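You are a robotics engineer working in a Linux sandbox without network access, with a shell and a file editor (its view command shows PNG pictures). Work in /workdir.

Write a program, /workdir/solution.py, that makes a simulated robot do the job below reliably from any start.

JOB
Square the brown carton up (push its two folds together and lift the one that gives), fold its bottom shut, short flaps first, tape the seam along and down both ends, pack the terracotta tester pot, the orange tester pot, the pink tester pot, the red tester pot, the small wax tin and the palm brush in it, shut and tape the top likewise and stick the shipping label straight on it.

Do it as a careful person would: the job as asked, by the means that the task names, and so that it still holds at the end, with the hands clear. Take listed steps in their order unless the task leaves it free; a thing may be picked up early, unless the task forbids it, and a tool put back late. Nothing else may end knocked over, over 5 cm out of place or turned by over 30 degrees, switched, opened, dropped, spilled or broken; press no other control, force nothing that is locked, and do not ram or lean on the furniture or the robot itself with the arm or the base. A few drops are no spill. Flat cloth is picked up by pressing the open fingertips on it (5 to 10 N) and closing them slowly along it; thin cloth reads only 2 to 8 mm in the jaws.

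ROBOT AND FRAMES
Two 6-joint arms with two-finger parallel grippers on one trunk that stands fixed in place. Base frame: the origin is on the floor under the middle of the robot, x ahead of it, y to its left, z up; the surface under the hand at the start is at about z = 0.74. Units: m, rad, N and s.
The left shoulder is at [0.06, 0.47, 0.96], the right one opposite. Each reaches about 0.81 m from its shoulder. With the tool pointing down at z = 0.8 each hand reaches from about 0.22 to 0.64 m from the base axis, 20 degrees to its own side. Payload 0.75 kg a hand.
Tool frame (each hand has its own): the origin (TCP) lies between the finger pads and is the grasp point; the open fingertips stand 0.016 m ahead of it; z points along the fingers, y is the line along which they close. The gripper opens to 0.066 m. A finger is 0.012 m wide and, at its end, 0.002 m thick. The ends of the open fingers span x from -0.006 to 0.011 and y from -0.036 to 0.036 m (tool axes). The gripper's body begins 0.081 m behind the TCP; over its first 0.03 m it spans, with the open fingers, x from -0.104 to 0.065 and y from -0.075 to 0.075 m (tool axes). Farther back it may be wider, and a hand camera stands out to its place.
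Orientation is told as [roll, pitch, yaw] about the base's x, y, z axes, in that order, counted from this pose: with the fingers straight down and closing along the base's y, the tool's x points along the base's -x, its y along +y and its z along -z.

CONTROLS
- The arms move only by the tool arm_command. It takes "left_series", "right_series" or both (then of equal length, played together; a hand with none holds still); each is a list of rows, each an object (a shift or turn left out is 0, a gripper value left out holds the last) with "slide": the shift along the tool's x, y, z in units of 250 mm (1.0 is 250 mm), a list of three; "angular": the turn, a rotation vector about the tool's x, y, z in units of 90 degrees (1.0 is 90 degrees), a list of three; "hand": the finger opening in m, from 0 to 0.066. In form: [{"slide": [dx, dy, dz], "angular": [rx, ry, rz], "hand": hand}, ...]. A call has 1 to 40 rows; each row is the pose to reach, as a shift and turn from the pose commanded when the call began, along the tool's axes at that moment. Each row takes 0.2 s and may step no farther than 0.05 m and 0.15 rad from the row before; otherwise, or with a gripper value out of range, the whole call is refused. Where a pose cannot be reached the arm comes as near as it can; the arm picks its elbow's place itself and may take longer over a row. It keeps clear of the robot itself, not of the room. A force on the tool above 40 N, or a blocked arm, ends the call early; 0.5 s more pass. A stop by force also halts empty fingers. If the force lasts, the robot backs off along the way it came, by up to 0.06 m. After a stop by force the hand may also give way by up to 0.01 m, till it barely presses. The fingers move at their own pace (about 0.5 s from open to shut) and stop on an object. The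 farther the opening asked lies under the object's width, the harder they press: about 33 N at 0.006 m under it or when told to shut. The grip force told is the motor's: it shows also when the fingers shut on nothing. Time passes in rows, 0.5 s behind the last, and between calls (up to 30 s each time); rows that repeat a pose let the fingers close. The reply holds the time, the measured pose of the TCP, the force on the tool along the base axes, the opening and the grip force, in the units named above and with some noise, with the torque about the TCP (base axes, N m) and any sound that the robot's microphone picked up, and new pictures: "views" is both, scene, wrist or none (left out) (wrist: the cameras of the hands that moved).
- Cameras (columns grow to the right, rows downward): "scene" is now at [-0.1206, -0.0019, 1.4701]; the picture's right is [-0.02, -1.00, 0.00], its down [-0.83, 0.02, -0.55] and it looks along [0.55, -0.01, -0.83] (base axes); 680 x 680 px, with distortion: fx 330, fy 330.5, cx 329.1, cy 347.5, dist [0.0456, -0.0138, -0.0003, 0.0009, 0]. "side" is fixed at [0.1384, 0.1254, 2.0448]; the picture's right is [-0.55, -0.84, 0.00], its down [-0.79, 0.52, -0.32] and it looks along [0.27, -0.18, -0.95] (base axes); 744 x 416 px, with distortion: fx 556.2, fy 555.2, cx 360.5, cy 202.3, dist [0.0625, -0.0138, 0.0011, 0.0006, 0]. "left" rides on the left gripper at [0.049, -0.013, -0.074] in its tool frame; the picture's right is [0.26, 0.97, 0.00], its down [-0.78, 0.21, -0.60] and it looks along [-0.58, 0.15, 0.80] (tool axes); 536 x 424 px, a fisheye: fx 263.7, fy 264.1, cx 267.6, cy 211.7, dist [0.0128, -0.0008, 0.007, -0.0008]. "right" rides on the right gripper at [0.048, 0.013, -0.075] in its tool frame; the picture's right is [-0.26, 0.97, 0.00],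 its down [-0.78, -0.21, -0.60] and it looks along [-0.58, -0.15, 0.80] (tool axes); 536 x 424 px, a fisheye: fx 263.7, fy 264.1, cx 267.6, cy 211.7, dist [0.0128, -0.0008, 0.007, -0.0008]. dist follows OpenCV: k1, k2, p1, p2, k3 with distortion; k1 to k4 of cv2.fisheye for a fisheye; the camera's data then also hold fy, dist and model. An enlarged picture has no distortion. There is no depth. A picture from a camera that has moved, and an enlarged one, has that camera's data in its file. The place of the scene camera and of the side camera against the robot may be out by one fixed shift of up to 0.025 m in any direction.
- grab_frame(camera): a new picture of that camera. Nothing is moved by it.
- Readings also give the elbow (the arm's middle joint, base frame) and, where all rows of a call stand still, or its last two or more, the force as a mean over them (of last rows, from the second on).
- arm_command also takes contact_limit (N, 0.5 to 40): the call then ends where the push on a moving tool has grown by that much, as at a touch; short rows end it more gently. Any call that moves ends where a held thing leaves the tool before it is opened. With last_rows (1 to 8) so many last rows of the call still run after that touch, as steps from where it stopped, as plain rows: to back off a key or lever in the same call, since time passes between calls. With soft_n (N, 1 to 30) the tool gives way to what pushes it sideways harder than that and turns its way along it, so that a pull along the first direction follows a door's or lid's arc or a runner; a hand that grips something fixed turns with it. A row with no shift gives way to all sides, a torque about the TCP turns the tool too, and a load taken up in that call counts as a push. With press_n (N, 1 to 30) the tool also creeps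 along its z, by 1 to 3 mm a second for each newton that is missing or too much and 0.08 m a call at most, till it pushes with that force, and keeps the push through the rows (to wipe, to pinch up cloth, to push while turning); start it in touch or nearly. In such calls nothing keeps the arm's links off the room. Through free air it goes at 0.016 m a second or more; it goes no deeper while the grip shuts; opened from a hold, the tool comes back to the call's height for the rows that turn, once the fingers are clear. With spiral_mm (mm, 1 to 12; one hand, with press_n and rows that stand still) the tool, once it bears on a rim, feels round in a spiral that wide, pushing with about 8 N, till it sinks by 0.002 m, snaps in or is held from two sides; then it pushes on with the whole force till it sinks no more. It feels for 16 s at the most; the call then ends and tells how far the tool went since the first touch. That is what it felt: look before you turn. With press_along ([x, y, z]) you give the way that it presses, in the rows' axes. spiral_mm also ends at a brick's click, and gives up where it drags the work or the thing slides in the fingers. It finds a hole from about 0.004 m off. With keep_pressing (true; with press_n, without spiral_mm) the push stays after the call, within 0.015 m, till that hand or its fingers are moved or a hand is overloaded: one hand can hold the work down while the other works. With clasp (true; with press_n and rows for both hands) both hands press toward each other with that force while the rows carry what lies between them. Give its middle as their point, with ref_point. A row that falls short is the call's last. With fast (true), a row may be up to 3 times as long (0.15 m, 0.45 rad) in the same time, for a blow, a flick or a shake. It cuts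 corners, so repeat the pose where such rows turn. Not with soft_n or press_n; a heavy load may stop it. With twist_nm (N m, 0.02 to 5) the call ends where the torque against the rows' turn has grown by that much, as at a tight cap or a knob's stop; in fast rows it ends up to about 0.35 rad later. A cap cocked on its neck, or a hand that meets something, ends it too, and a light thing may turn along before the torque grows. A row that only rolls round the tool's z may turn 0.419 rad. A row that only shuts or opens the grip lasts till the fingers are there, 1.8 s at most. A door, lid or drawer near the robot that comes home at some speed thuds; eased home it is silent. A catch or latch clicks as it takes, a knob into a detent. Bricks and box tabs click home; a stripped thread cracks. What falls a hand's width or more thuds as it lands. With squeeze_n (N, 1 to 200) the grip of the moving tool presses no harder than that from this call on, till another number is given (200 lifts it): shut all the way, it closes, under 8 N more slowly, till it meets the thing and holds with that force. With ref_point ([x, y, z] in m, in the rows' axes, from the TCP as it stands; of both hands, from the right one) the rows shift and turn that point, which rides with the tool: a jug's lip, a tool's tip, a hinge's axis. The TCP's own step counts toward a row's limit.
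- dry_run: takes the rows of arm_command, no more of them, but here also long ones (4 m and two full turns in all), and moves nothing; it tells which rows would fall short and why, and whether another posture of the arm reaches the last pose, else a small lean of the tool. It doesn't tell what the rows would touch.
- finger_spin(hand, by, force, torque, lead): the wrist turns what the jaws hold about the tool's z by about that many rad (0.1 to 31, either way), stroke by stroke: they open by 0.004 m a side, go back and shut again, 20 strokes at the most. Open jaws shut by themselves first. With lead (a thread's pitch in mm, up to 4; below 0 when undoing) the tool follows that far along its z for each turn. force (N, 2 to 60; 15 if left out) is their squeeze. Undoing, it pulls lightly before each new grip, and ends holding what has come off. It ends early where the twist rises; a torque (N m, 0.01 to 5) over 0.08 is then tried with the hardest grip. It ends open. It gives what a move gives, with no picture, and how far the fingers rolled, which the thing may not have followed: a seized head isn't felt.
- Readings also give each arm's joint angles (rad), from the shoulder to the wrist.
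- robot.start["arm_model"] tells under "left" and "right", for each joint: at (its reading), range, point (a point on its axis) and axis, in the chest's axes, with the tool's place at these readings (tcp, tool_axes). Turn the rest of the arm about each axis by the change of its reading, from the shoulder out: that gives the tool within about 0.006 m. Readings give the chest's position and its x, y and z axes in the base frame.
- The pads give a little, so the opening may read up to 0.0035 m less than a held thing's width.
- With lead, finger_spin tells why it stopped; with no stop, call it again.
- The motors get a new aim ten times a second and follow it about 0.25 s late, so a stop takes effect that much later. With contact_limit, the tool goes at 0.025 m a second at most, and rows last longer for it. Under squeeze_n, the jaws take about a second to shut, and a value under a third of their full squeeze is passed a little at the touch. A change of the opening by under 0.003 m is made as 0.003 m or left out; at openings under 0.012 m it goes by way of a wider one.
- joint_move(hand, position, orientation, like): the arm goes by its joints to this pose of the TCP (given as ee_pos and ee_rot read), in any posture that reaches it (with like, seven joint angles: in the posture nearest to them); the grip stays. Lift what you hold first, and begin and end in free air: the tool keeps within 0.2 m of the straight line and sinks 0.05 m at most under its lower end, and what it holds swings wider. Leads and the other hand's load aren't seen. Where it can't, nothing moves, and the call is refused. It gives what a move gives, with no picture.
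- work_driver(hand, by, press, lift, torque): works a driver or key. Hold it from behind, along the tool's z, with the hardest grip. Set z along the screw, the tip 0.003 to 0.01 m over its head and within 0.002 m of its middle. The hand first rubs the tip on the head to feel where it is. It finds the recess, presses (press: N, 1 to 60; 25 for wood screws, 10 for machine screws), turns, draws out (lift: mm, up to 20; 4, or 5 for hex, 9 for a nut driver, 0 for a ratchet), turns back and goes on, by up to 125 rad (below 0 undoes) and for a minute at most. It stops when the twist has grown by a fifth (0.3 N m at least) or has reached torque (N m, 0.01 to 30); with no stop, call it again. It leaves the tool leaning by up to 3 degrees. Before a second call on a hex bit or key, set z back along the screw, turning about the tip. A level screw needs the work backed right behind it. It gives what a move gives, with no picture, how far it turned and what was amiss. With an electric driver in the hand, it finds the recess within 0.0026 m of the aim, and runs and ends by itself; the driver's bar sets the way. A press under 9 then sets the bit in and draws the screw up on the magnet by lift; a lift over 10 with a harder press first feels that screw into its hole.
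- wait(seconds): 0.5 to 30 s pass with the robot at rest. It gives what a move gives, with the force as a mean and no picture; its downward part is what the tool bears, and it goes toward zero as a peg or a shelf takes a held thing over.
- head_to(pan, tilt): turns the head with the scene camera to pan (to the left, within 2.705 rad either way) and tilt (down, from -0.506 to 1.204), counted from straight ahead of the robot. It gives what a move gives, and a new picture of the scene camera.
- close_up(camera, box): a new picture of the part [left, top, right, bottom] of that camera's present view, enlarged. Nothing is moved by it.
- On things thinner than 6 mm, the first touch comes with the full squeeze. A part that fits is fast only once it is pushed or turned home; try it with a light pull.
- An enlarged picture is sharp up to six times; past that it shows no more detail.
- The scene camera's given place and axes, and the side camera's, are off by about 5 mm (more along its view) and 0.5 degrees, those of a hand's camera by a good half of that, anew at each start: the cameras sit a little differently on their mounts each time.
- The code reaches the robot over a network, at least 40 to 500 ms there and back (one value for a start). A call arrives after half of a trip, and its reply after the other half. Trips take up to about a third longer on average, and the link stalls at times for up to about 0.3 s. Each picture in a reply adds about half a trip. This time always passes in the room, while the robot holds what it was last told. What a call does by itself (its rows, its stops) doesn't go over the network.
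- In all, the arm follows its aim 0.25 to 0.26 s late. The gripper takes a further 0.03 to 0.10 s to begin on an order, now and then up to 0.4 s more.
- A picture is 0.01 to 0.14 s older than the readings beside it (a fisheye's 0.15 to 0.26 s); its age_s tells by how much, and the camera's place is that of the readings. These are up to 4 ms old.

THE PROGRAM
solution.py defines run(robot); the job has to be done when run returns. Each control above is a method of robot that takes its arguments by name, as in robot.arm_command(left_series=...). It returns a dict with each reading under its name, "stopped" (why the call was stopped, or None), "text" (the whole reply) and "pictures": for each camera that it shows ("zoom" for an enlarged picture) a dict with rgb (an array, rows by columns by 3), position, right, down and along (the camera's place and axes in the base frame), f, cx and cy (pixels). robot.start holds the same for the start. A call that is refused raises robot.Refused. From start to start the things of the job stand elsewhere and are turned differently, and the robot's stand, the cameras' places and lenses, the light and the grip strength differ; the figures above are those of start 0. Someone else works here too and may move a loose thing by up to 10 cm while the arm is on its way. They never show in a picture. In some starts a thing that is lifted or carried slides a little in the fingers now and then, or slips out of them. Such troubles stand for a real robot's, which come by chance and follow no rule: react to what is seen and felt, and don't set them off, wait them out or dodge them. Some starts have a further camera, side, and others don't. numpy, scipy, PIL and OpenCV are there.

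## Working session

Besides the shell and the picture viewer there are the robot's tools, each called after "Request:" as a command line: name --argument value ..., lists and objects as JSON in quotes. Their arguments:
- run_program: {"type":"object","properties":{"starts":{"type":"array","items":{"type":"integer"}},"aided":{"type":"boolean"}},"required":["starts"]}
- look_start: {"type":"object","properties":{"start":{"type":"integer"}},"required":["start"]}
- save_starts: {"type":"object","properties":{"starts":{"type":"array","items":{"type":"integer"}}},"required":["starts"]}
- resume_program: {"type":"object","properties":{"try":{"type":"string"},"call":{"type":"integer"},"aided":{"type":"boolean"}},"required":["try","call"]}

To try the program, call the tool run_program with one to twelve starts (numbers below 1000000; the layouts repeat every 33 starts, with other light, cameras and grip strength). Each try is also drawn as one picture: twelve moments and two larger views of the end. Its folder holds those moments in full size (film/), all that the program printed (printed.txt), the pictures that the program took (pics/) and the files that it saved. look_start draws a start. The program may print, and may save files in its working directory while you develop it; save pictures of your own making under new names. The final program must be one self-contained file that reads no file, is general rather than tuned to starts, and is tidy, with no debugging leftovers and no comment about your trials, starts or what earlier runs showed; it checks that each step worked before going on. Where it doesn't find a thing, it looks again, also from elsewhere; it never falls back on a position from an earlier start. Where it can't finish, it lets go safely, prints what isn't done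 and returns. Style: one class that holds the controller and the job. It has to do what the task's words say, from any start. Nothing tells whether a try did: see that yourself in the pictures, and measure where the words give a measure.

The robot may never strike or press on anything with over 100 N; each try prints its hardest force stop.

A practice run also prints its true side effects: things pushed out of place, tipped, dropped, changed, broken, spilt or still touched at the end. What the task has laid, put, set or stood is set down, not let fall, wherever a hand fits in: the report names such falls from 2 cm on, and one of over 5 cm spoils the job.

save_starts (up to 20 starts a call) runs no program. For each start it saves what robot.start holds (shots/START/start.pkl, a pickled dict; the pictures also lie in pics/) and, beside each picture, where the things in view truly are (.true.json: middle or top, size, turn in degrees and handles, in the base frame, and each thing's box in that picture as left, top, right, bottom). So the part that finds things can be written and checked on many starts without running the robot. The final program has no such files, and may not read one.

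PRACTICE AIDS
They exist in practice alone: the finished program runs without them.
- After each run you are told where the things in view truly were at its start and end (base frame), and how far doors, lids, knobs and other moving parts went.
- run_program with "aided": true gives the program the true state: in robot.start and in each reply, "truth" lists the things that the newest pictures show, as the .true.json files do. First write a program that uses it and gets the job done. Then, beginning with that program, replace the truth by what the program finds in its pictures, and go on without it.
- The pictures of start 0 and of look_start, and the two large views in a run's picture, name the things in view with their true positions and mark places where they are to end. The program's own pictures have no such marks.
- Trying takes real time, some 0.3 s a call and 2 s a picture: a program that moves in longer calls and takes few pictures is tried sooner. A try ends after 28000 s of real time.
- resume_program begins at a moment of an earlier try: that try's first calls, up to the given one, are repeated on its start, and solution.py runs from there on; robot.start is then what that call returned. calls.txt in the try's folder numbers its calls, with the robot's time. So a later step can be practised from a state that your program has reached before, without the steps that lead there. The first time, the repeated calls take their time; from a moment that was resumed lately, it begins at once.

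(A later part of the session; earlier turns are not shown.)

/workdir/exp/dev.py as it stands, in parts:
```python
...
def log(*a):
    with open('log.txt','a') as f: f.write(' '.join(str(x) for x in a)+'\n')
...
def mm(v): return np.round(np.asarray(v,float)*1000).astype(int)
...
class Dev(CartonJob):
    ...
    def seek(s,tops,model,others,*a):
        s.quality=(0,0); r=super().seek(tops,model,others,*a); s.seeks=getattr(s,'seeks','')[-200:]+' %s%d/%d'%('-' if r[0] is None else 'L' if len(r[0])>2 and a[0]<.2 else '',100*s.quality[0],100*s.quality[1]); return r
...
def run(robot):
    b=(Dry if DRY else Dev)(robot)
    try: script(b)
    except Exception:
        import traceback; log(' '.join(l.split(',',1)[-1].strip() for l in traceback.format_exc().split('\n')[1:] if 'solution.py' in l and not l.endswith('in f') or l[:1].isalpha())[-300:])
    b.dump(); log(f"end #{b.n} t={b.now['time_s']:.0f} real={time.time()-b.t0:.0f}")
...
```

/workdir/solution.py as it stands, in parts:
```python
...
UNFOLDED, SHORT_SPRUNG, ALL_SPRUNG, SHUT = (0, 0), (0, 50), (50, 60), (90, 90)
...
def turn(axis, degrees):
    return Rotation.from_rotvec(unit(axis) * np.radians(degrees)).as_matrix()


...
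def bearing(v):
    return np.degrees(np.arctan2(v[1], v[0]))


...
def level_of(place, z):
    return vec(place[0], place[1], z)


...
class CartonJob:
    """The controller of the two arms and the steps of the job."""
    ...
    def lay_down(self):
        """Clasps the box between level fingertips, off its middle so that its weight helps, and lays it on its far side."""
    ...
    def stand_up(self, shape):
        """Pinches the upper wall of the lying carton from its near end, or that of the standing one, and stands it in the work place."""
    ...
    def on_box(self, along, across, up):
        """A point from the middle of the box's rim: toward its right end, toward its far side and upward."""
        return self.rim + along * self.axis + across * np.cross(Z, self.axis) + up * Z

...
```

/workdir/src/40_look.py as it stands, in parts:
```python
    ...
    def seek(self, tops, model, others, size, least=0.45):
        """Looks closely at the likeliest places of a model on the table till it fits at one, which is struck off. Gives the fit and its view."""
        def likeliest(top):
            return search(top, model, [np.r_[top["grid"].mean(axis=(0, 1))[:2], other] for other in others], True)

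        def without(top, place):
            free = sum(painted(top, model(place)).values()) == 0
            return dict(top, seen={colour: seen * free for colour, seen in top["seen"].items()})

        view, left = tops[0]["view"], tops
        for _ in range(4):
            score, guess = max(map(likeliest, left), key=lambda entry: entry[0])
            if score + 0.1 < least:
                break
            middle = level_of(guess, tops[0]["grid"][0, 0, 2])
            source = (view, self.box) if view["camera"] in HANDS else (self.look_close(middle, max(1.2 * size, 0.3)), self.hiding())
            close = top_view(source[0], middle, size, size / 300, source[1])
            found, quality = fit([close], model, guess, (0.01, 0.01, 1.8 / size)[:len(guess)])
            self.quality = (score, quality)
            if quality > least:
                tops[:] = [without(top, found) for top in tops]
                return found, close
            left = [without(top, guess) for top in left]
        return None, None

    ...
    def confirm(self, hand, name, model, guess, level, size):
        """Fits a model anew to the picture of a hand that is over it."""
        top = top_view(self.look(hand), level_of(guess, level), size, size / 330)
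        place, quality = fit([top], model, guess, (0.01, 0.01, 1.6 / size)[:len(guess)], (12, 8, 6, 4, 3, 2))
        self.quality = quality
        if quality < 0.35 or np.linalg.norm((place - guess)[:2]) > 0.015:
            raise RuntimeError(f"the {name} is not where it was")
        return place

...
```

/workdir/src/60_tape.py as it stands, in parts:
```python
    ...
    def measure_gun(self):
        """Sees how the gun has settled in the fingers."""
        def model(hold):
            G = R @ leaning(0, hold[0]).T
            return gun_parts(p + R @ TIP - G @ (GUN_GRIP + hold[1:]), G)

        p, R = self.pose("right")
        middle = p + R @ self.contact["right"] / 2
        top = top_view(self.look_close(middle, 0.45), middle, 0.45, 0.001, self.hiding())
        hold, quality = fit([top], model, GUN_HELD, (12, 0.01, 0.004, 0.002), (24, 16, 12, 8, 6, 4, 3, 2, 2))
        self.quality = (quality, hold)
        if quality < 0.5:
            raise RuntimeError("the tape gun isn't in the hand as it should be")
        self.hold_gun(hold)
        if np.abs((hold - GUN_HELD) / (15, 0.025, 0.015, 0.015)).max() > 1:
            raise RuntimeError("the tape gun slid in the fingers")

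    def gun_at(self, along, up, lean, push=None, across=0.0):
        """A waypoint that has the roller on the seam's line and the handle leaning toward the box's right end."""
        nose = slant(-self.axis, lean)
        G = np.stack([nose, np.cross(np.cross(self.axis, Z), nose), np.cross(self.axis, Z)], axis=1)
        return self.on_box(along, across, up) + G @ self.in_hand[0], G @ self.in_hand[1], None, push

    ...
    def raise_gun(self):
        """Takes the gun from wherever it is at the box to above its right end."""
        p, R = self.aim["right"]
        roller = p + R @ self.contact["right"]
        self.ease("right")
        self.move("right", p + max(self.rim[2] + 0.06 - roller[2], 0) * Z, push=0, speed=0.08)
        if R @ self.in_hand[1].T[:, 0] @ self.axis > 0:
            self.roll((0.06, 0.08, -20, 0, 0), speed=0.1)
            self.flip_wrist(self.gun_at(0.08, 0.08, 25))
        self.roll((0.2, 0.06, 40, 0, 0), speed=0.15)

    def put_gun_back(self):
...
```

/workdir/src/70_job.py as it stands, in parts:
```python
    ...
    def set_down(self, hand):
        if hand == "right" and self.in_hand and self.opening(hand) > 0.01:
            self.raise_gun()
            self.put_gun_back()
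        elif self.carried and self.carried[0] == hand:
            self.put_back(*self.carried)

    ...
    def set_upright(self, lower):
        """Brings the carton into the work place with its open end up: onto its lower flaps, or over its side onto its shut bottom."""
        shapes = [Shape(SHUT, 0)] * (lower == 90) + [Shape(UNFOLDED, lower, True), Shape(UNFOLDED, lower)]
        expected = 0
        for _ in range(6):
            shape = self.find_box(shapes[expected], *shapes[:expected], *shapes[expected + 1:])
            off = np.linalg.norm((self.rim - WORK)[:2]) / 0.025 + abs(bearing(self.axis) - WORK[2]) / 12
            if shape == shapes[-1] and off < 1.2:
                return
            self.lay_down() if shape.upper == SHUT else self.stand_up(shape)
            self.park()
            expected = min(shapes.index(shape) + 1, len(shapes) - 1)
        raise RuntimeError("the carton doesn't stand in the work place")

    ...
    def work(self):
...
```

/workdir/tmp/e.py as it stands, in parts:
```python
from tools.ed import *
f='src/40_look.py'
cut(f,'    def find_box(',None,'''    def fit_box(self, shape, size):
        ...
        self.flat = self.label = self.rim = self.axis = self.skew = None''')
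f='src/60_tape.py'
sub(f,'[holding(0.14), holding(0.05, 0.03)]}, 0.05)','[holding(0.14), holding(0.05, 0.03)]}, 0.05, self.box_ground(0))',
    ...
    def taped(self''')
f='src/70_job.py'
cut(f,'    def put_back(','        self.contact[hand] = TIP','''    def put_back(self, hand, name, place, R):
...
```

```bash
cd /workdir && cat src/45_carry.py src/50_square.py
```

```text
    # ------------------------------------------------------------------ moving the things

    def box_ground(self, flaps=FLAP):
        return [] if self.rim is None else [block(self.rim, self.rim[2] + flaps, CARD, (LENGTH / 2, WIDTH / 2), self.axis)]

    def fixtures(self):
        """The label's feeder and the tape gun as it lies, as blocks."""
        blocks = []
        if self.label is not None:
            blocks += [block(self.label + 0.014 * heading(self.label[2]), LABEL_LEVEL, 0, (0.072, 0.06), heading(self.label[2]))]
        if self.gun is not None:
            roller, G = gun_pose(self.gun)
            blocks += [block(roller + G @ GUN_ROLL, 0.797, 0.054), block(roller + G @ vec(-0.23, 0.0345, 0), 0.785, 0, (0.065, 0.011), G[:, 0]),
                       block(roller + G @ vec(-0.03, 0.015, 0), 0.795, 0.02, (0.03, 0), G @ heading(-27))]
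        return blocks

    def thing_ground(self, name):
        thing, place = THINGS[name], self.things[name]
        if len(place) == 2:
            return block(place, TABLE + thing.height, thing.width / 2)
        return block(place, TABLE + thing.width, 0, (thing.height / 2, thing.width / 2), heading(place[2]))

    def hurdles(self, but=None):
        return self.box_ground() + self.fixtures() + [self.thing_ground(name) for name in self.things if name != but]

    @staticmethod
    def holding(name, place, R, up=0.0):
        """A waypoint that has the pads at the grip of a thing, so far above a place on the table."""
        level = THINGS[name].grip[1] if len(place) == 2 else THINGS[name].width / 2
        return level_of(place, TABLE + level + up) - R @ PAD, R

    @staticmethod
    def gape(name):
        return min(OPEN, THINGS[name].width + 0.015)

    def grasp(self, hand, name, place, tilt, rise, slack=18):
        """The best axes of the tool, at a tilt, with which a hand can come down on a thing and lift it; None if there are none."""
        rated, others = [], self.hurdles(name) + [PLATFORM]
        for aside in range(-180, 180, 6):
            toward = bearing(level_of(place, 0) - SHOULDER[hand]) + aside
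            askew = 0 if len(place) == 2 else abs(wrap(toward - place[2], 180))
            if askew <= slack:
                path = [self.holding(name, place, leaning(toward, tilt), up) for up in (rise, 0)]
                reach = min((path_margin(hand, q, path) for q in postures(hand, *path[0])[:1]), default=-1.0)
                room = clearance(hand_points(*path[1], self.gape(name)), others) if reach > 0.03 else 0.0
                if room > 0.003:
                    rated.append((min(room, 0.02) / 0.02 + min(reach, 0.2) / 0.4 - abs(aside) / 400 - askew / 40, path[0][1]))
        return max(rated, key=lambda entry: entry[0], default=(0, None))[1]

    def pick(self, hand, name, R, rise):
        """Takes a thing by its grip, once the hand's camera has seen it there."""
        thing, over, place = THINGS[name], self.hurdles(), self.things.pop(name)
        self.approach({hand: [self.holding(name, place, R, up) for up in (max(rise, 0.09), 0.06)]}, self.gape(name), over)
        self.make_up(hand)
        eye = self.aim[hand][0] + R @ HAND_CAMERA
        place = self.confirm(hand, name, lambda x: thing_parts(name, x, eye), place, TABLE + thing.height / 2, 0.2)
        self.follow({hand: [self.holding(name, place, R, 0.035)]}, speed=0.08)
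        self.make_up(hand)
        self.follow({hand: [self.holding(name, place, R)]}, speed=0.06)
        self.grip(hand, 0.0, squeeze_n=22)
        if not thing.grip[0] - 0.009 < self.opening(hand) < thing.width + 0.006:
            raise RuntimeError(f"the fingers missed the {name}")
        self.carried, self.slipped = (hand, name, place, R), None
        self.ease(hand)
        self.follow({hand: [self.holding(name, place, R, 0.02)]}, speed=0.05)
        self.follow({hand: [self.holding(name, place, R, rise)]}, speed=0.12)

    def lower(self, hand, name, place, R, rise, floor=0.0):
        """Takes a held thing over a place and lowers it till it rests; gives the height at which it does."""
        def at(up):
            return self.holding(name, place, R, up)

        self.swing({hand: [at(rise), at(floor)]}, speed=0.15, over=self.hurdles())
        self.make_up(hand)
        for up in (0.075, 0.055, 0.04, 0.025, 0.012, 0.001, -0.009, -0.016):
            if floor + up < rise:
                self.follow({hand: [at(floor + up)]}, speed=0.08 if up > 0.07 else 0.04)
                if up > 0.07:
                    self.make_up(hand)
                elif self.held_back(hand)[2] > 0.007:
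                    up += self.held_back(hand)[2]
                    self.follow({hand: [at(floor + up - 0.002)]})
                    break
        return floor + up

    def release(self, hand, name, rise):
        if self.opening(hand) < 0.02:
            raise RuntimeError(f"the {name} was lost")
        self.grip(hand, THINGS[name].width + 0.009, squeeze_n=200)
        self.carried = None
        self.shift(hand, rise * Z, speed=0.1)
        self.ease(hand)

    def put(self, hand, name, place, R):
        self.release(hand, name, 0.09 - self.lower(hand, name, place, R, 0.035))
        self.things[name] = place

    def free_spots(self, name, zones):
        """Places on the bare table, clear of zones, where a thing can stand or lie as it does."""
        others = self.hurdles(name)
        leftmost = max([self.label[1] + 0.03] + [place[1] for place in self.things.values()])
        turns = [()] if len(self.things[name]) == 2 else range(0, 180, 20)
        for top in self.table_views(TABLE):
            bare = cv2.blur(top["seen"]["table"], (33, 33))[::10, ::10] > 0.9
            for spot in top["grid"][::10, ::10][bare]:
                if 0.285 < spot[0] < 0.62 and spot[1] < leftmost and clearance(spot[None], zones) > 0 and clearance(spot[None], others) > 0.05:
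                    yield from (np.r_[spot[:2], yaw] for yaw in turns)

    def shift_thing(self, name, spots):
        """Sets a thing on the first of the spots that a hand can take it to."""
        ways = [(hand, tilt, self.grasp(hand, name, self.things[name], tilt, 0.09)) for hand in HANDS for tilt in (15, 30, 38, 46)]
        for spot in spots:
            for hand, tilt, taking in ways:
                putting = None if taking is None else self.grasp(hand, name, spot, tilt, 0.09, 3)
                if putting is not None:
                    self.pick(hand, name, taking, 0.035)
                    self.put(hand, name, spot, putting)
                    return self.park(hand, over=self.hurdles())
        raise RuntimeError(f"no hand can move the {name} aside")

    # ------------------------------------------------------------------ squaring the carton up

    def tip_of(self, hand):
        p, R = self.pose(hand)
        return p + R @ TIP

    def flat_way(self, place):
        """The ground that the flat carton sweeps on its way to a place, with that where the box is worked on, as blocks."""
        way = [self.flat + t * vec(*(place - self.flat)[:2], wrap(place[2] - self.flat[2])) for t in np.linspace(0.15, 1, 7)]
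        return [block(at, 1.0, 0, ((LENGTH + WIDTH) / 2, HEIGHT / 2 + FLAP), heading(at[2])) for at in way]

    def rate_place(self, place):
        """What speaks against squaring the carton at a place, and the things that are in the way of it."""
        left, right, corner = fold_holds(place)
        paths = {"left": [left(-0.012, 0.1), left(-0.012, 0), left(SHOVE, 0.01, 50)],
                 "right": [right(0.392, 0.1), right(0.39, 0), corner(55, 0), corner(95, 0, slid=SHOVE), corner(133, 0, slid=SHOVE, tilt=0)]}
        reach = min(best_margin(hand, [path]) for hand, path in paths.items())
        if reach < 0.05:
            return np.inf, []
        lowest = [left(-0.012, 0), left(0.03, 0.009, 30), left(0.06, 0.009, 38), right(0.39, 0)]
        hands = np.concatenate([hand_points(*waypoint[:2], 0.04) for waypoint in lowest])
        way = self.flat_way(place)
        outlines = np.concatenate([outline(ground) for ground in way])
        room = min(clearance(np.r_[hands, outlines], self.fixtures()), max(outline(way[0])[:, 0].max(), 0.6) + 0.01 - outlines[:, 0].max())
        names = [name for name, spot in self.things.items() if clearance(hands, [self.thing_ground(name)]) < 0.016
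                 or clearance(level_of(spot, TABLE)[None], way + WORK_GROUND) < THINGS[name].width / 2 + 0.025]
        return len(names) + abs(place[2] + 72) / 15 + 5 * max(0.2 - reach, 0) + 400 * max(0.01 - room, 0) + 20 * max(0.35 - left(0, 0)[0][0], 0), names

    def make_room(self):
        """Chooses where to square the carton, takes the things out of the way and drags it there."""
        def can_stand_up(place):
            centre = level_of(place, TABLE + WIDTH / 2) + 0.03 * heading(place[2])
            return best_margin("right", standing_up(centre, heading(place[2] + 4), TABLE + HEIGHT / 2 + FLAP)) > 0.1

        self.find_flat()
        self.find_things()
        places = [vec(*(vec(x, y, 0) + (LENGTH + WIDTH) / 2 * heading(yaw))[:2], yaw)
                  for x in np.arange(0.32, 0.41, 0.02) for y in np.arange(-0.1, 0.07, 0.015) for yaw in (-66, -73, -80)]
        places.sort(key=lambda place: self.rate_place(place)[0] + np.linalg.norm((place - self.flat)[:2]))
        place = next(filter(can_stand_up, places))
        zones = [(*ground[:3], 0.055, 1.0) for ground in self.flat_way(place) + WORK_GROUND]
        zones += [block(place - 0.235 * heading(place[2]), 1.0, 0.095), block(place + 0.22 * heading(place[2]), 1.0, 0.11),
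                  block(self.gun - 0.04 * heading(self.gun[2]), 1.0, 0.11)]
        for name in sorted(self.rate_place(place)[1], key=lambda name: self.things[name][1]):
            spots = self.free_spots(name, zones)
            self.shift_thing(name, sorted(spots, key=lambda spot: np.linalg.norm(spot[:2] - self.things[name][:2])))
        self.move_flat(place)

    def move_flat(self, place):
        """Drags and turns the flat carton by turns, so that it keeps to the straight way."""
        start, angle, behind = self.flat, max(abs(wrap(place[2] - self.flat[2])), 1), 1
        for _ in range(30):
            self.find_flat()
            left = wrap(place[2] - self.flat[2])
            behind = np.clip((abs(left) - 16) / angle, 0, behind)
            shift = level_of(place + behind * (start - place) - self.flat, 0)
            if np.linalg.norm(shift) > (0.03 if abs(left) > 4 else 0.008) and abs(left) < behind * angle + 18:
                self.drag_flat(shift * min(0.055 / np.linalg.norm(shift), 1))
            elif abs(left) > 4:
                self.turn_flat(np.clip(left, -16, 16))
            else:
                return
            self.park("right", over=self.hurdles())
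        raise RuntimeError("the flat carton didn't follow the hand")

    def drag_flat(self, shift):
        """The right fingertips press on the flat carton's middle and slide it."""
        def right(t, up, push=None):
            return tipped(level_of(self.flat, TABLE + FLAT_TOP + up) + t * shift, TOOL_DOWN, 0.01, push)

        self.approach({"right": [right(0, 0.1), right(0, 0.01)]}, 0.01, self.hurdles())
        self.follow({"right": [right(0, 0, -6 * Z), right(0, 0, 2.5 * unit(shift) - 6 * Z), right(1, 0), right(1, 0),
                               right(1, 0, -6 * Z), right(1, 0.01, 0), right(1, 0.06)]}, speed=0.05)

    def turn_flat(self, angle):
        """The right fingertips push the flat carton's edge near one end, so that it turns about a point near the other."""
        def pushes(end, tilt):
            side, axes = -end * np.sign(angle), turn(Z, self.flat[2])
            pivot = level_of(self.flat, TABLE) - end * 0.09 * axes[:, 0]
            return [reaching("right", pivot + turn(Z, t * angle * (1 if end > 0 else 0.55)) @ axes @ vec(end * 0.23, side * (HEIGHT / 2 + FLAP + gap), up), tilt, 0.0)
                    for t, gap, up in ((0, 0.022, 0.1), (0, 0.02, 0.002), (0, 0.004, 0.002), (0.5, 0.004, 0.002),
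                                       (1, 0.004, 0.002), (1, 0.015, 0.003), (1, 0.018, 0.06))]

        def rating(path):
            points = np.concatenate([hand_points(*waypoint[:2], 0.0) for waypoint in path[1:5]])
            room = clearance(points, [PLATFORM] + self.hurdles())
            return min(self.posture_for("right", path)[0], 5 * room, 0.63 - path[1][0][0], 0.1)

        path = max((pushes(end, tilt) for tilt in (5, 20, 35) for end in (1, -1)), key=rating)
        self.approach({"right": path[:2]}, 0.0, self.hurdles(), speed=0.1)
        self.follow({"right": path[2:]}, speed=0.05)

    def open_carton(self, poke):
        """Pushes the folds together, lifts the raised one and shoves the carton along till its walls stand."""
        left, right, corner = fold_holds(self.flat)
        self.swing({"left": [left(-0.012, 0.1), left(-0.01, 0), left(SHOVE, 0, 50)],
                    "right": [right(0.392, 0.1), right(0.38, 0), right(0.33, 0.16), right(0.22, 0.12)]}, 0.03)
        self.check_flat()
        self.follow({"left": [left(-0.012, 0.02), left(-0.01, 0.003)], "right": [right(0.39, 0.02), right(0.388, 0.004)]}, speed=0.08)
        self.follow({"left": [left(-0.01, 0.001, push=-3 * Z)], "right": [right(0.388, 0.001, push=-3 * Z)]}, speed=0.03)
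        floor = self.tip_of("left")[2] - TABLE
        level = self.tip_of("right")[2] - TABLE - abs(self.pose("right")[1][2, 1]) * 0.015 + poke
        corner = fold_holds(self.flat, level)[2]
        self.follow({"left": [left(-0.01, floor, push=0), left(-0.004, floor)],
                     "right": [right(0.388, level, push=0), right(0.381, level)]}, speed=0.03)
        self.follow({"left": [left(0.004, floor)], "right": [corner(2, 0.042)]}, speed=0.04)
        self.follow({"right": [corner(9, 0.042), corner(16, 0.03), corner(24, 0.018), corner(35, 0.008), corner(45, 0.006)]}, speed=0.04)
        if (self.tip_of("right") - self.tip_of("left")) @ heading(self.flat[2]) > 0.353:
            self.follow({"right": [corner(angle, -0.004) for angle in (35, 20, 2)] + [right(0.395, level), right(0.395, 0.1)]}, speed=0.04)
            raise RuntimeError("the folds didn't give")
        self.rim, self.axis = level_of(self.flat + 0.03 * heading(self.flat[2]), TABLE), heading(self.flat[2])
        self.follow({"left": [left(slid - 0.002, floor + rise, tilt) for slid, rise, tilt in
                              ((0.004, 0, 20), (0, 0.009, 22), (0.03, 0.009, 30), (0.06, 0.009, 38), (0.09, 0.009, 46), (SHOVE, 0.009, 50))],
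                     "right": [corner(angle, 0.004, down, slid) for angle, down, slid in
                               ((55, 0.002, 0), (56, 0.002, 0), (66, 0.004, 0.03), (76, 0.006, 0.06), (86, 0.006, 0.09), (95, 0.006, SHOVE))]},
                    speed=0.05)
        self.bend_walls(level)

    def reopen_carton(self):
        """Takes a carton that has sprung half shut between its folds again."""
        self.flat = np.r_[(self.rim + (WIDTH / 2 * (1 - sin(self.skew)) - SHOVE) * self.axis)[:2], bearing(self.axis)]
        left, _, corner = fold_holds(self.flat)
        raising = [corner(angle, 0.004, 0.005, SHOVE) for angle in np.linspace(90 - self.skew, 95, 6)]
        self.approach({"left": [left(SHOVE - 0.04, 0.1, 45), left(SHOVE - 0.025, 0.01, 50), left(SHOVE - 0.002, 0.01, 50)],
                       "right": [corner(90 - self.skew, -0.02, down, SHOVE) for down in (-0.06, 0.005)] + raising[:1]},
                      0.03, self.box_ground(0), speed=0.06)
        self.follow({"right": raising[1:]}, speed=0.05)
        self.bend_walls(0.009)

    def bend_walls(self, level):
        """The right fingertips take the raised walls over from the left ones and hold them past square, so that they stay."""
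        def on_top(angle, push, up=0.0):
            return corner(angle, 0, -0.003 - up, SHOVE, push=-push * Z, tilt=-3)

        left, _, corner = fold_holds(self.flat, level)
        self.follow({"right": [corner(100, 0.004, 0.006, SHOVE, push=-6 * Z), on_top(100, 9), on_top(103, 13)]})
        self.follow({"left": [left(SHOVE - 0.04, 0.02, 50), left(SHOVE - 0.06, 0.08, 45), left(SHOVE - 0.16, 0.2, 20)]})
        if self.held_back("right")[2] < -0.015:
            raise RuntimeError("the carton sprang back")
        self.follow({"right": [on_top(110, 9), on_top(120, 5), on_top(127, 3), on_top(133, 2.5)]}, speed=0.05)
        self.call("wait", seconds=30)
        self.follow({"right": [on_top(125, 0), on_top(115, 0), on_top(105, 0, 0.004), on_top(100, 0, 0.06)]}, speed=0.05)
        self.park()

    # ------------------------------------------------------------------ turning the carton

    def lay_down(self):
        """Clasps the box between level fingertips, off its middle so that its weight helps, and lays it on its far side."""
        def clasp(side, at, axis, angle, gap=0.0, push=CLASP, tilt=88):
            R = turn(axis, angle) @ leaning(bearing(-side * axis), tilt)
            spot = at + turn(axis, angle) @ (0.008 * Z - 0.057 * np.cross(Z, axis))
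            return tipped(spot + side * axis * (LENGTH / 2 + CARD + gap), R, 0.024, -side * axis * push)

        def midway(t):
            at = centre + t * (to_centre - centre)
            return vec(at[0], at[1], TABLE + 0.18), unit(self.axis + t * (to_axis - self.axis)), -75 * t

        centre, to_centre, to_axis = self.on_box(0, 0, -HEIGHT / 2), level_of(ON_SIDE, TABLE + WIDTH / 2 + CARD), heading(ON_SIDE[2])
        stages = [(0.15, [(centre + 0.1 * Z, self.axis, 0, 0.04, 0, 70), (centre, self.axis, 0, 0.02, 0)]),
                  (0.04, [(centre, self.axis, 0, 0, 0), (centre, self.axis, 0)]),
                  (0.08, [*(midway(t) for t in np.linspace(0, 1, 7)), (to_centre + 0.03 * Z, to_axis, -75)]),
                  (0.04, [(to_centre, to_axis, -85)]),
                  (0.04, [(to_centre, to_axis, -90, 0, 0), (to_centre, to_axis, -90, 0.025, 0)]),
                  (0.15, [(to_centre + 0.1 * Z, to_axis, -90, 0.04, 0)])]
        paths = {hand: [clasp(side, *step) for _, stage in stages for step in stage] for hand, side in zip(HANDS, (-1, 1))}
        self.swing(paths, 0.024)
        for speed, stage in stages:
            self.follow({hand: [path.pop(0) for _ in stage] for hand, path in paths.items()}, speed=speed, spin=0.4)
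        self.rim, self.axis = to_centre, to_axis

    def stand_up(self, shape):
        """Pinches the upper wall of the lying carton from its near end, or that of the standing one, and stands it in the work place."""
        centre = self.rim - (not shape.lying) * HEIGHT / 2 * Z
        path = self.best_of("right", standing_up(centre, self.axis, TABLE + HEIGHT / 2 + (FLAP if shape.lower == 0 else 0.002), shape.lying))
        self.swing({"right": path}, 0.04)
        self.follow({"right": path[:2]})
        self.follow({"right": path[2:4]}, speed=0.08)
        self.grip("right", 0.0)
        self.follow({"right": path[4:12]}, speed=0.1)
        self.follow({"right": path[12:13]}, speed=0.03)
        self.grip("right", 0.03)
        self.follow({"right": path[13:]}, speed=0.1)
        self.rim, self.axis = level_of(WORK, TABLE), heading(WORK[2])
```

```bash
cd /workdir && cat src/55_flaps.py src/65_pack.py exp/dev.py
```

```text
    # ------------------------------------------------------------------ folding the flaps

    def on_box(self, along, across, up):
        """A point from the middle of the box's rim: toward its right end, toward its far side and upward."""
        return self.rim + along * self.axis + across * np.cross(Z, self.axis) + up * Z

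    def on_flap(self, outward, angle, radius, aside=0.0):
        """A point on the outer face of the flap that is hinged toward outward, and the push that folds it."""
        long = abs(outward @ self.axis) < 0.5
        hinge = self.rim + (LONG_HINGE * outward if long else SHORT_HINGE * outward - 0.004 * Z)
        inward = slant(-outward, 90 - angle)
        moment = (1.4 if long else 1.0) * np.interp(angle, (0, 15, 90), (0, 0.17, 0.23))
        return hinge + radius * slant(-outward, 180 - angle) - CARD / 2 * inward + aside, moment / radius * inward

    def fold_short_flaps(self):
        """Both hands fold a flap each; the right hand's open fingers end holding both down."""
        aside = 0.02 * np.cross(Z, self.axis)

        def left(angle, up=0.0):
            point, push = self.on_flap(-self.axis, angle, 0.068 - max(angle, 0) / 6000, aside)
            return reaching("left", point + (up + 0.003 * sin(angle)) * Z, 72 - max(angle, 0) * 0.09, 0.04, push)

        def right(angle, up=0.0):
            point, push = self.on_flap(self.axis, angle, 0.075, aside)
            R = turn(self.axis, -max(angle, 0) / 14) @ frame(slant(self.axis, max(angle, 0) / 16), -self.axis)
            return tipped(point + OPEN / 2 * R[:, 1] + up * Z, R, OPEN, push)

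        self.approach({"left": [left(-20, 0.05), left(-8)], "right": [right(-8, 0.04), right(-8)]})
        self.follow({"left": [left(angle) for angle in (0, 15, 30, 45, 60, 75, 90, 96, 96)],
                     "right": [right(angle) for angle in (0, 15, 30, 45, 58, 68, 76, 85, 96)]}, speed=0.05)
        self.follow({"left": [reaching("left", self.on_box(-0.11, 0.01, 0.025), 63, push=0),
                              reaching("left", self.on_box(-0.17, -0.02, 0.06), 80, 0.03)],
                     "right": [(None, None, None, -5.5 * Z)] * 2})

    def fold_long_flaps(self):
        """The left hand turns the near flap by its corner, the right hand pushes the far one over it."""
        across, upright = np.cross(Z, self.axis), leaning(bearing(self.axis), 0)

        def left(angle, back=0.0, opening=None, push=None):
            R = turn(self.axis, -angle) @ leaning(bearing(self.axis), 80)
            point = self.on_flap(-across, angle, 0.064, -0.086 * self.axis)[0] + CARD / 2 * R[:, 1]
            return tipped(point - back * R[:, 2], R, opening, push)

        def right(angle, up=0.0):
            point, push = self.on_flap(across, angle, np.interp(angle, (0, 60, 90), (0.073, 0.066, 0.05)), -0.01 * self.axis)
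            return tipped(point - OPEN / 2 * across + up * Z, upright, OPEN, push)

        self.follow({"left": [left(0, 0.05, 0.03), left(0)]}, speed=0.1)
        self.grip("left", 0.0)
        self.follow({"left": [left(angle, push=-3 * Z) for angle in (15, 30)]}, speed=0.05)
        self.follow({"left": [left(angle, push=-3 * Z) for angle in (45, 55)]}, speed=0.05)
        self.follow({"right": [(self.aim["right"][0] + 0.02 * Z + 0.008 * across, None, 0.05, 0),
                               tipped(self.on_box(0.02, 0.04, 0.1), leaning(bearing(self.axis) + 90, 0))],
                     "left": [left(60), left(65)]})
        self.follow({"right": [right(-8, 0.03), right(-8)]})
        for angles in ((0, 15, 30), (45, 60, 68)):
            steps = [right(angle) for angle in angles]
            self.follow({"right": steps, "left": [left(65, push=-3 * Z - step[3] * [1, 1, 0] * 0.7) for step in steps]}, speed=0.05)
        self.follow({"left": [left(65, 0, 0.012, 0), left(65, 0.004), left(65, 0.06)]}, speed=0.08)

    def over_seam(self, along, up, push=None):
        return tipped(self.on_box(along, 0, up), leaning(bearing(self.axis), 0), OPEN, push)

    def press_seam(self):
        self.follow({"right": [self.over_seam(-0.01, 0.002, -12 * Z)]}, speed=0.04)

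    # ------------------------------------------------------------------ packing

    def pack(self, name):
        """Sets a thing down in the emptiest place in the box; one that the right hand can't take is only brought nearer."""
        rise = HEIGHT + FLAP + 0.02
        taking = self.grasp("right", name, self.things[name], PACKING_TILT, rise)
        if taking is None:
            spots = sorted(self.free_spots(name, []), key=lambda spot: np.linalg.norm((self.on_box(-0.22, 0.05, 0))[:2] - spot[:2]))
            return self.shift_thing(name, (spot for spot in spots if self.grasp("right", name, spot, PACKING_TILT, rise, 6) is not None))
        self.pick("right", name, taking, rise)
        number = self.filled.argmin()
        along, across, toward = PLACES[number]
        place = np.r_[self.on_box(along, across, 0)[:2], self.carried[2][2:]]
        R = leaning(bearing(self.axis) + toward, PACKING_TILT)
        floor = max(FLOOR, TABLE + 0.038 - (self.holding(name, place, R)[0] + R @ PAD)[2])
        up = self.filled[number] = self.lower("right", name, place, R, rise, floor)
        height = THINGS[name].height if len(place) == 2 else THINGS[name].width
        if up + height > HEIGHT:
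            raise RuntimeError("something lies in the way in the box")
        self.release("right", name, rise - up)
        self.filled[number] += height
        self.packed.append(name)

    # ------------------------------------------------------------------ labelling

    def label_paths(self, aside, roll):
        """The left hand's waypoints for peeling the label off and for laying it, when it is pinched at an angle."""
        def peeling(along, up):
            point = level_of(self.label, LABEL_LEVEL + up) + (along - LABEL[0] / 2) * heading(self.label[2])
            return tipped(point, leaning(self.label[2] + aside, 78, roll))

        def laying(along, up, tilt, back=0.0):
            toward = bearing(self.axis) + aside
            return tipped(self.on_box(along, LABEL_ACROSS, up) - back * heading(toward), leaning(toward, tilt, roll))

        pinch = peeling(0.016, 0)
        near = [(pinch[0] - back * heading(self.label[2] + aside) + up * Z, pinch[1]) for back, up in ((0.06, 0.1), (0.04, 0.002))]
        return (near + [pinch] + [peeling(*step) for step in ((0.016, 0.015), (0.022, 0.04), (0.022, 0.07), (-0.02, 0.11))],
                [laying(-0.035, 0.09, 78), laying(-0.033, 0.045, 78), laying(-0.04, 0.025, 76), laying(-0.042, 0.008, 72),
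                 laying(-0.042, 0.012, 72), laying(-0.042, 0.014, 72, 0.032), laying(-0.042, 0.05, 72, 0.09)])

    def stick_label(self):
        """The left hand peels the label off by its free end and lays it; the right hand presses it on."""
        def rating(choice):
            peel, lay = self.label_paths(*choice)
            room = min(clearance(hand_points(*waypoint[:2], 0.024), self.box_ground(0)) for waypoint in peel)
            return min(self.posture_for("left", peel)[0], self.posture_for("left", lay)[0], 10 * room, 0.15) - abs(choice[0]) / 2000

        def right(along, across, up, push=None):
            return tipped(self.on_box(along, LABEL_ACROSS + across, up), leaning(bearing(self.axis) + 180, 8, 180), 0.02, push)

        self.find_label()
        peel, lay = self.label_paths(*max(itertools.product(range(-60, 31, 10), (90, -90)), key=rating))
        self.swing({"left": peel}, 0.024)
        self.follow({"left": peel[1:2]})
        self.make_up("left")
        self.follow({"left": peel[2:3]}, speed=0.04)
        self.make_up("left")
        self.grip("left", 0.0)
        self.follow({"left": peel[3:]}, speed=0.04)
        self.swing({"left": lay})
        self.make_up("left")
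        self.follow({"left": lay[1:4]}, speed=0.04)
        self.approach({"right": [right(0.02, 0, 0.06), right(0.02, 0, 0.012)]}, 0.02)
        self.follow({"right": [right(0.02, 0, 0.003, -6 * Z)]}, speed=0.03)
        self.move("left", *lay[4][:2], 0.01, rest=2)
        self.follow({"left": lay[5:]}, speed=0.04)
        self.park("left")
        for along in (0.042, 0, -0.042):
            self.follow({"right": [(self.aim["right"][0] + 0.012 * Z, None, None, 0)]
                         + [right(along, across, *step) for across in (-0.018, 0.018) for step in ((0.015, 0), (0.003, -6 * Z), (0.003,), (0.015, 0))]},
                        speed=0.04)
        self.park("right")
        self.check_label()

    def check_label(self):
        middle = self.on_box(0, LABEL_ACROSS, 0.002)
        top = top_view(self.look_close(middle, 0.3), middle, 0.26, 0.001, self.arms())
        place, quality = fit([top], lambda x: label_parts(level_of(x, middle[2]), x[2]), vec(*middle[:2], bearing(self.axis)), (0.02, 0.02, 10))
        self.quality = (quality, place[2] - bearing(self.axis), level_of(place - middle, 0) @ turn(Z, bearing(self.axis)))
        if quality < 0.7 or abs(place[2] - bearing(self.axis)) > 6:
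            raise RuntimeError("the label doesn't lie straight on the box")

import json, pickle, time
DRY=False
np.set_printoptions(precision=3,suppress=True,linewidth=170)
def log(*a):
    with open('log.txt','a') as f: f.write(' '.join(str(x) for x in a)+'\n')
def err(a,t): return '' if t is None else 'err %d %d %.1f'%(*mm((a-t)[:2]),wrap(a[2]-t[2],180))
def mm(v): return np.round(np.asarray(v,float)*1000).astype(int)
NAMES={'terracotta tester pot':'terracotta pot','orange tester pot':'orange pot','pink tester pot':'pink pot','red tester pot':'red pot','small wax tin':'wax tin','palm brush':'palm brush'}
class Dev(CartonJob):
    SKIP=('roll_on','play','tip_of','robot','now','T','watch','follow','approach','roll')
    watch=None; quiet=True; rolling=False
    def follow(s,*a,**k):
        r=super().follow(*a,**k)
        if s.watch: s.zoom(*s.watch)
        if s.rolling and 'right' in a[0]: roller(s)
        return r
    def __init__(s,robot):
        s.n=0; s.T={}; s.t0=time.time()
        super().__init__(robot)
        if RESUME:
            d=pickle.loads(RESUME); s.__dict__.update(d); s.box=d.get('box',[]); s.errors={c:Errors(*t) for c,t in d['errors'].items()} if 'errors' in d else {c:Errors(d['mounts'][c],d['offsets'].get(c),np.zeros(3)) for c in CAMERAS}; s.gun_home=d.get('gun_home',s.gun); s.gun_away=d.get('gun_away',s.in_hand is not None); s.quiet=True; s.rolling=False; s.t0=time.time(); s.things={n:(p[:2] if len(p)==3 and p[2]==TABLE else p) for n,p in s.things.items()}
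    def dump(s):
        d={k:v for k,v in s.__dict__.items() if k not in s.SKIP}
        d['errors']={c:tuple(e) for c,e in s.errors.items()}
        def strip(v):
            if isinstance(v,dict): return {k:(strip(x) if k!='rgb' else np.zeros(x.shape[:2]+(0,),np.uint8)) for k,x in v.items() if k!='smooth'}
            return v
        with open('state.pk','ab') as f: pickle.dump((s.n,pickle.dumps(strip(d))),f)
    def call(s,name,**a):
        s.dump(); h=len(s.heard)
        r=super().call(name,**a); s.n+=1
        if DRY: s.heard.append('rip')
        if r.get('truth') is not None and r.get('pictures'):
            s.T={t['name'].replace('brown carton ',''):t for t in r['truth']}
            with open('truth.pk','ab') as f: pickle.dump((s.n,s.T),f)
        if name=='arm_command':
            extra=[l[:160] for l in r['text'].split('\n') if not l.startswith(('time_s','left_','right_','chest','head pan','left joints','right joints','stops so','heard'))]
            if any(extra): log(f'   #{s.n}',extra)
        if s.heard[h:] and not s.rolling and (not s.quiet or set(s.heard[h:])-{'rip'}): log(f'   #{s.n} heard',s.heard[h:])
        return r
    def state(s,h):
        p,R=s.pose(h); L=s.now
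        log(f"#{s.n} t={L['time_s']:.0f} {h[0]} tip={p+R@TIP} d={mm(s.held_back(h))} dR={np.round(np.degrees(rotvec(R@s.aim[h][1].T))).astype(int)} F={np.round(L[h+'_force']).astype(int)} o={L[h+'_opening']*1000:.1f} g={L[h+'_grasp_force']:.0f}")
    def play(s,rows,**o):
        super().play(rows,**o)
        if not s.quiet:
            for h in rows: s.state(h)
    def set_joints(s,h):
        j=s.joints(h); t=s.now['time_s']; q=s.q[h]; super().set_joints(h); far=np.abs(j+s.errors[h].joints-q).max()
        if far>.2 or s.now['stopped']: log(f"#{s.n} joints {h[0]} by {far:.2f} in {s.now['time_s']-t:.1f}s",mm(s.held_back(h)),s.now['stopped'] or '')
    def zoom(s,P,size):
        v=s.look_close(np.array(P,float),size); s.rolling or s.truth(); return v
    def truth(s):
        T=s.T
        if T: log(f'  @{s.n}',' | '.join(f"{n} {t.get('centre',t.get('top'))} y{t.get('yaw')} t{t.get('tilt')}" for n,t in T.items() if n in('brown carton','red tape gun')),'|',
            ' '.join(f"{n[0].upper()}{n.split()[1][0]}={t['now']:.0f}" for n,t in sorted(T.items()) if 'now' in t and n.split()[0] in('left','right','front','back')))
    def find_flat(s):
        v=super().find_flat(); t=trueflat(s); log(f'  #{s.n} flat',s.flat,err(s.flat,t)); return v
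    def find_gun(s):
        super().find_gun(); t=truegun(s); log(f'  #{s.n} gun',s.gun,err(s.gun,t))
    def find_label(s):
        super().find_label(); t=s.T.get('shipping label'); log(f'  #{s.n} label',s.label,err(s.label,t and vec(*t['centre'][:2],t['yaw']+90)))
    def look_close(s,*a):
        v=super().look_close(*a); s.TT={**getattr(s,'TT',{}),**{NAMES[k]:t for k,t in s.T.items() if k in NAMES}}; return v
    def find_things(s,*a):
        s.seeks=''
        try: super().find_things(*a)
        finally: log('  seeks',s.seeks)
        log(f'  #{s.n} things',' '.join(f"{n[:3]}{mm(p[:2]).tolist()}"+(f"L{p[2]:.0f}" if len(p)>2 else '')+(f"e{mm(p[:2]-s.TT[n]['centre'][:2]).tolist()}" if n in s.TT else '') for n,p in s.things.items()).replace(', ',','))
    def seek(s,tops,model,others,*a):
        s.quality=(0,0); r=super().seek(tops,model,others,*a); s.seeks=getattr(s,'seeks','')[-200:]+' %s%d/%d'%('-' if r[0] is None else 'L' if len(r[0])>2 and a[0]<.2 else '',100*s.quality[0],100*s.quality[1]); return r
    def lower(s,*a):
        r=super().lower(*a); log(f'  #{s.n} lowered to',mm(r),'at',mm(a[2][:2])); return r
    def fit_box(s,*a):
        r=super().fit_box(*a); s.qs+=' %.2f'%r[0]; return r
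    def find_box(s,*a):
        s.qs=''
        try: r=super().find_box(*a)
        except RuntimeError: log('  q',s.qs); s.truth(); raise
        log(f'  #{s.n} box',s.rim,round(bearing(s.axis),1),'q%s skew %.1f'%(s.qs,s.skew),*tuple(r),boxerr(s,r.lying)); s.truth(); return r
    def measure_gun(s):
        try: super().measure_gun()
        finally: log('  hold q %.2f'%s.quality[0],round(s.quality[1][0],1),mm(s.quality[1][1:])); roller(s)
    def taped(s,*a):
        r=super().taped(*a); r==1 or log('  taped',round(r,2),a[1] if np.ndim(a[1])==0 else 'top'); return r
    def check_label(s):
        try: super().check_label()
        finally: q=s.quality; t=s.T.get('shipping label'); log('  label q %.2f yaw %.1f'%q[:2],mm(q[2][:2]),t and (t['yaw'],t.get('tilt'),t['centre']),round(bearing(s.axis),1))
    def confirm(s,h,name,model,guess,*a):
        try: p=super().confirm(h,name,model,guess,*a)
        except RuntimeError: log('  confirm q %.2f'%s.quality); raise
        t=truegun(s) if name=='tape gun' else next((vec(*s.T[k]['centre']) for k in NAMES if NAMES[k]==name and k in s.T),None)
        log(f'  #{s.n} confirm',mm((p-guess)[:2]),'q %.2f'%s.quality,'' if t is None else 'err %s'%mm(p[:2]-t[:2])); return p
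def traced(name):
    def f(s,*a,**k):
        log(f"#{s.n} t={s.now['time_s']:.0f} real={time.time()-s.t0:.0f} > {name}",*[x if isinstance(x,(str,int)) else np.round(x,3) for x in a if isinstance(x,(str,int,float)) or getattr(x,'ndim',0)==1])
        try: return getattr(CartonJob,name)(s,*a,**k)
        except RuntimeError as e: log(f'#{s.n} !! {name}:',e); raise
    return f
for _n in 'pick drag_flat turn_flat open_carton reopen_carton stand_up lay_down fold_short_flaps fold_long_flaps hold_seam take_gun start_strip finish_strip put_gun_back let_go stick_label'.split():
    if hasattr(CartonJob,_n): setattr(Dev,_n,traced(_n))
class Dry(Dev):
    def find_box(s,shape,*a):
        h=WIDTH/2+CARD if shape.lying else HEIGHT/2+(FLAP if shape.lower==0 else .001); s.rim=level_of(s.rim,TABLE+h+(not shape.lying)*HEIGHT/2); s.skew=0; return shape
    def find_things(s,*a): pass
    find_gun=find_label=find_flat=find_things
    def confirm(s,h,name,model,guess,*a): s.w=THINGS[name].grip[0] if name in THINGS else .02; return guess
    def opening(s,h): o=s.now[h+'_opening']; return o if o>0 else getattr(s,'w',.02)
    def taped(s,*a): return 1.
    def held_back(s,h): return np.zeros(3)
    def check_label(s): pass
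    measure_gun=check_label
    def free_spots(s,name,zones): return [np.r_[x,y,t] for x in np.arange(.3,.6,.02) for y in np.arange(-.1,.1,.02) if clearance(vec(x,y,TABLE)[None],s.hurdles())>.05 for t in ([()] if len(s.things[name])==2 else range(0,180,20))]
def run(robot):
    b=(Dry if DRY else Dev)(robot)
    try: script(b)
    except Exception:
        import traceback; log(' '.join(l.split(',',1)[-1].strip() for l in traceback.format_exc().split('\n')[1:] if 'solution.py' in l and not l.endswith('in f') or l[:1].isalpha())[-300:])
    b.dump(); log(f"end #{b.n} t={b.now['time_s']:.0f} real={time.time()-b.t0:.0f}")
def trueflat(b):
    if 'brown carton' in b.T: t=b.T['brown carton']; c=vec(*t['centre'][:2],.74)
    elif 'inside' in b.T: t=b.T['inside']; c=vec(*t['top'][:2],.74)+0.045*heading(t['yaw']+90)
    else: return
    yaw=t['yaw']
    ax=[v['axis'] for k,v in b.T.items() if k.endswith('wall')]
    if ax: yaw=yaw+wrap(bearing(ax[0])+90-yaw,180)
    return vec(*(c+.08*heading(yaw))[:2],yaw)
def truegun(b):
    t=b.T.get('red tape gun')
    if t: return vec(*(vec(*t['centre'])+turn(Z,t['yaw'])@(vec(.142,-.050,0)+GUN_GRIP))[:2],t['yaw'])
def boxerr(b,lying):
    T=b.T; F={k:t for k,t in T.items() if k.endswith(' flap')}
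    Lg=[t for k,t in F.items() if k.startswith(('front','back'))]
    if not Lg: return ''
    e=unit(vec(*Lg[0]['axis'][:2],0)); e=e if e@b.axis>0 else -e; m=np.cross(Z,e); est=[]
    for k,t in F.items():
        p=vec(*t['pivot']); d=p-b.rim; long=k.startswith(('front','back'))
        if lying: est.append(p-m*np.sign(d@m)*(.051 if long else .047)-(0 if long else e*SHORT_HINGE*np.sign(d@e)))
        elif abs(d[2])<.03: est.append(p-m*LONG_HINGE*np.sign(d@m) if long else p-e*SHORT_HINGE*np.sign(d@e)+.004*Z)
    return est and 'err %d %d %d %.1f n%d'%(*mm(np.array([e,m,Z])@(b.rim-np.mean(est,axis=0))),bearing(b.axis)-bearing(e),len(est))
def roller(b):
    p,R=b.pose('right'); G=R@b.in_hand[1].T; r=p-G@b.in_hand[0]
    A=np.array([b.axis,np.cross(Z,b.axis),Z]); t=b.T.get('red tape gun'); s=''
    if t and t.get('handles'):
        def res(v):
            H=G@Rotation.from_rotvec(v).as_matrix()
            return np.r_[(H@vec(-.0935,-.018,0)-(vec(*t['handles'][0])-t['centre']))/.0005,(np.degrees(np.arccos(H[2,2]))-t['tilt'])/.3,wrap(bearing(H[:,0])-t['yaw'])*np.hypot(*H[:2,0])/.3,v/.2]
        H=G@Rotation.from_rotvec(least_squares(res,np.zeros(3)).x).as_matrix(); tr=t["centre"]+H@vec(.142,-.050,0); b.true_hand=(H.T@(p-tr),H.T@R)
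        s=f"true {mm(A@(tr-b.rim))} ax {np.round(np.degrees((A@H[:,2])[[0,2]])).astype(int)} lean {np.degrees(np.arctan2(-(A@H)[0,0],-(A@H)[2,0])):.0f} rot {np.round(np.degrees(rotvec(G.T@H))).astype(int)}"
    F=[v for k,v in b.T.items() if k.endswith(' flap') and abs(v['pivot'][2]-b.rim[2])<.02]
    e=[mm((vec(*v['pivot'])-b.rim)@b.axis-np.sign((vec(*v['pivot'])-b.rim)@b.axis)*SHORT_HINGE*(abs(vec(*v['axis'])@b.axis)<.5)) for v in F]
    log(f'  #{b.n}',mm(A@(r-b.rim)),s,'F',np.round(A@b.now['right_force']).astype(int),'box',e and int(np.mean(e)),'o%.1f'%(b.opening('right')*1e3),*b.heard[getattr(b,'hn',0):]); b.hn=len(b.heard)
def fixgun(b):
    b.zoom(b.on_box(.08,0,.04),.6); roller(b); b.in_hand=b.true_hand; b.contact['right']=-b.in_hand[1].T@b.in_hand[0]
def truethings(b):
    for k,n in NAMES.items():
        if k in b.T: log('    ',n,b.T[k]['centre'],b.T[k].get('tilt'))
def inhand(b,tag=''):
    p,R=b.pose('right'); b.rolling=True; b.zoom(p,.5); b.rolling=False; t=b.T.get('red tape gun')
    if DRY or not t: return
    G=R@b.in_hand[1].T
    def res(v):
        H=G@Rotation.from_rotvec(v).as_matrix()
        return np.r_[(H@vec(-.0935,-.018,0)-(vec(*t['handles'][0])-t['centre']))/.0005,(np.degrees(np.arccos(H[2,2]))-t['tilt'])/.3,wrap(bearing(H[:,0])-t['yaw'])*np.hypot(*H[:2,0])/.3,v/.2]
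    H=G@Rotation.from_rotvec(least_squares(res,np.zeros(3)).x).as_matrix(); tr=t["centre"]+H@vec(.142,-.050,0); M=H.T@R
    log(f"  {tag} t={b.now['time_s']:.0f} tip",mm(H.T@(p+R@TIP-tr)),'tilt %.1f twist %.1f roll %.1f'%(np.degrees(np.arctan2(M[0,2],-M[2,2])),np.degrees(M[0,1]),np.degrees(M[2,1])),'o%.1f'%(b.opening('right')*1e3))
def _ole(s,*a):
    r=CartonJob.on_left_end(s,*a); s.leans=getattr(s,'leans',[])[-4:]+[r[2]]
    if a[1]>.04: log('  leans',s.leans)
    return r
Dev.on_left_end=_ole
```

```bash
cd /workdir && cat > tmp/p.py <<'P'
from tools.ed import *
sub('src/70_job.py','''            self.raise_gun()
            self.put_gun_back()
        elif''','''            if abs(self.aim[hand][1][2] @ self.in_hand[1][2]) < 0.7:
                self.raise_gun()
            self.put_gun_back()
        elif''',
'''            self.lay_down() if shape.upper == SHUT else self.stand_up(shape)
''','''            if shape.upper == SHUT:
                self.lay_down()
            else:
                self.stand_up(shape)
''')
sub('src/60_tape.py','''        self.quality = (quality, hold)
''','',
'def gun_at(self, along, up, lean, push=None, across=0.0):','def gun_at(self, along, up, lean, push=None):',
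'self.on_box(along, across, up) + G @ self.in_hand[0]','self.on_box(along, 0, up) + G @ self.in_hand[0]',
'"""Takes the gun from wherever it is at the box to above its right end."""','"""Takes the upright gun from wherever it is at the box to above its right end."""')
sub('src/40_look.py','''            self.quality = (score, quality)
''','','''        self.quality = quality
''','')
sub('src/65_pack.py','''        self.quality = (quality, place[2] - bearing(self.axis), level_of(place - middle, 0) @ turn(Z, bearing(self.axis)))
''','')
sub('exp/dev.py','class Dev(CartonJob):','''_fit=fit; LF=(np.zeros(4),0)
def fit(*a,**k):
    global LF
    LF=_fit(*a,**k); return LF
class Dev(CartonJob):''',
"s.quality=(0,0); r=super().seek(tops,model,others,*a)","r=super().seek(tops,model,others,*a)",
"' %s%d/%d'%(","' %s%d'%(","100*s.quality[0],100*s.quality[1])","100*LF[1])",
"log('  hold q %.2f'%s.quality[0],round(s.quality[1][0],1),mm(s.quality[1][1:]))","log('  hold q %.2f'%LF[1],round(LF[0][0],1),mm(LF[0][1:]))",
"q=s.quality; t=","q=(LF[1],LF[0][2]-bearing(s.axis),level_of(LF[0]-s.rim,0)@turn(Z,bearing(s.axis))); t=",
"log('  confirm q %.2f'%s.quality)","log('  confirm q %.2f'%LF[1])",
"'q %.2f'%s.quality,","'q %.2f'%LF[1],")
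P
PYTHONPATH=. python3 tmp/p.py && grep -n quality exp/dev.py | head; cat > final.sh <<'P'
#!/bin/bash
cd /workdir
cat src/[0-8]*.py > solution.py
printf '\n\ndef run(robot):\n    CartonJob(robot).work()\n' >> solution.py
python3 -c "import solution" && wc -l solution.py
P
chmod +x final.sh; ./b.sh e82 106_13 399
```

```text
runs/106_start13 399
DRY t=42 ok
```

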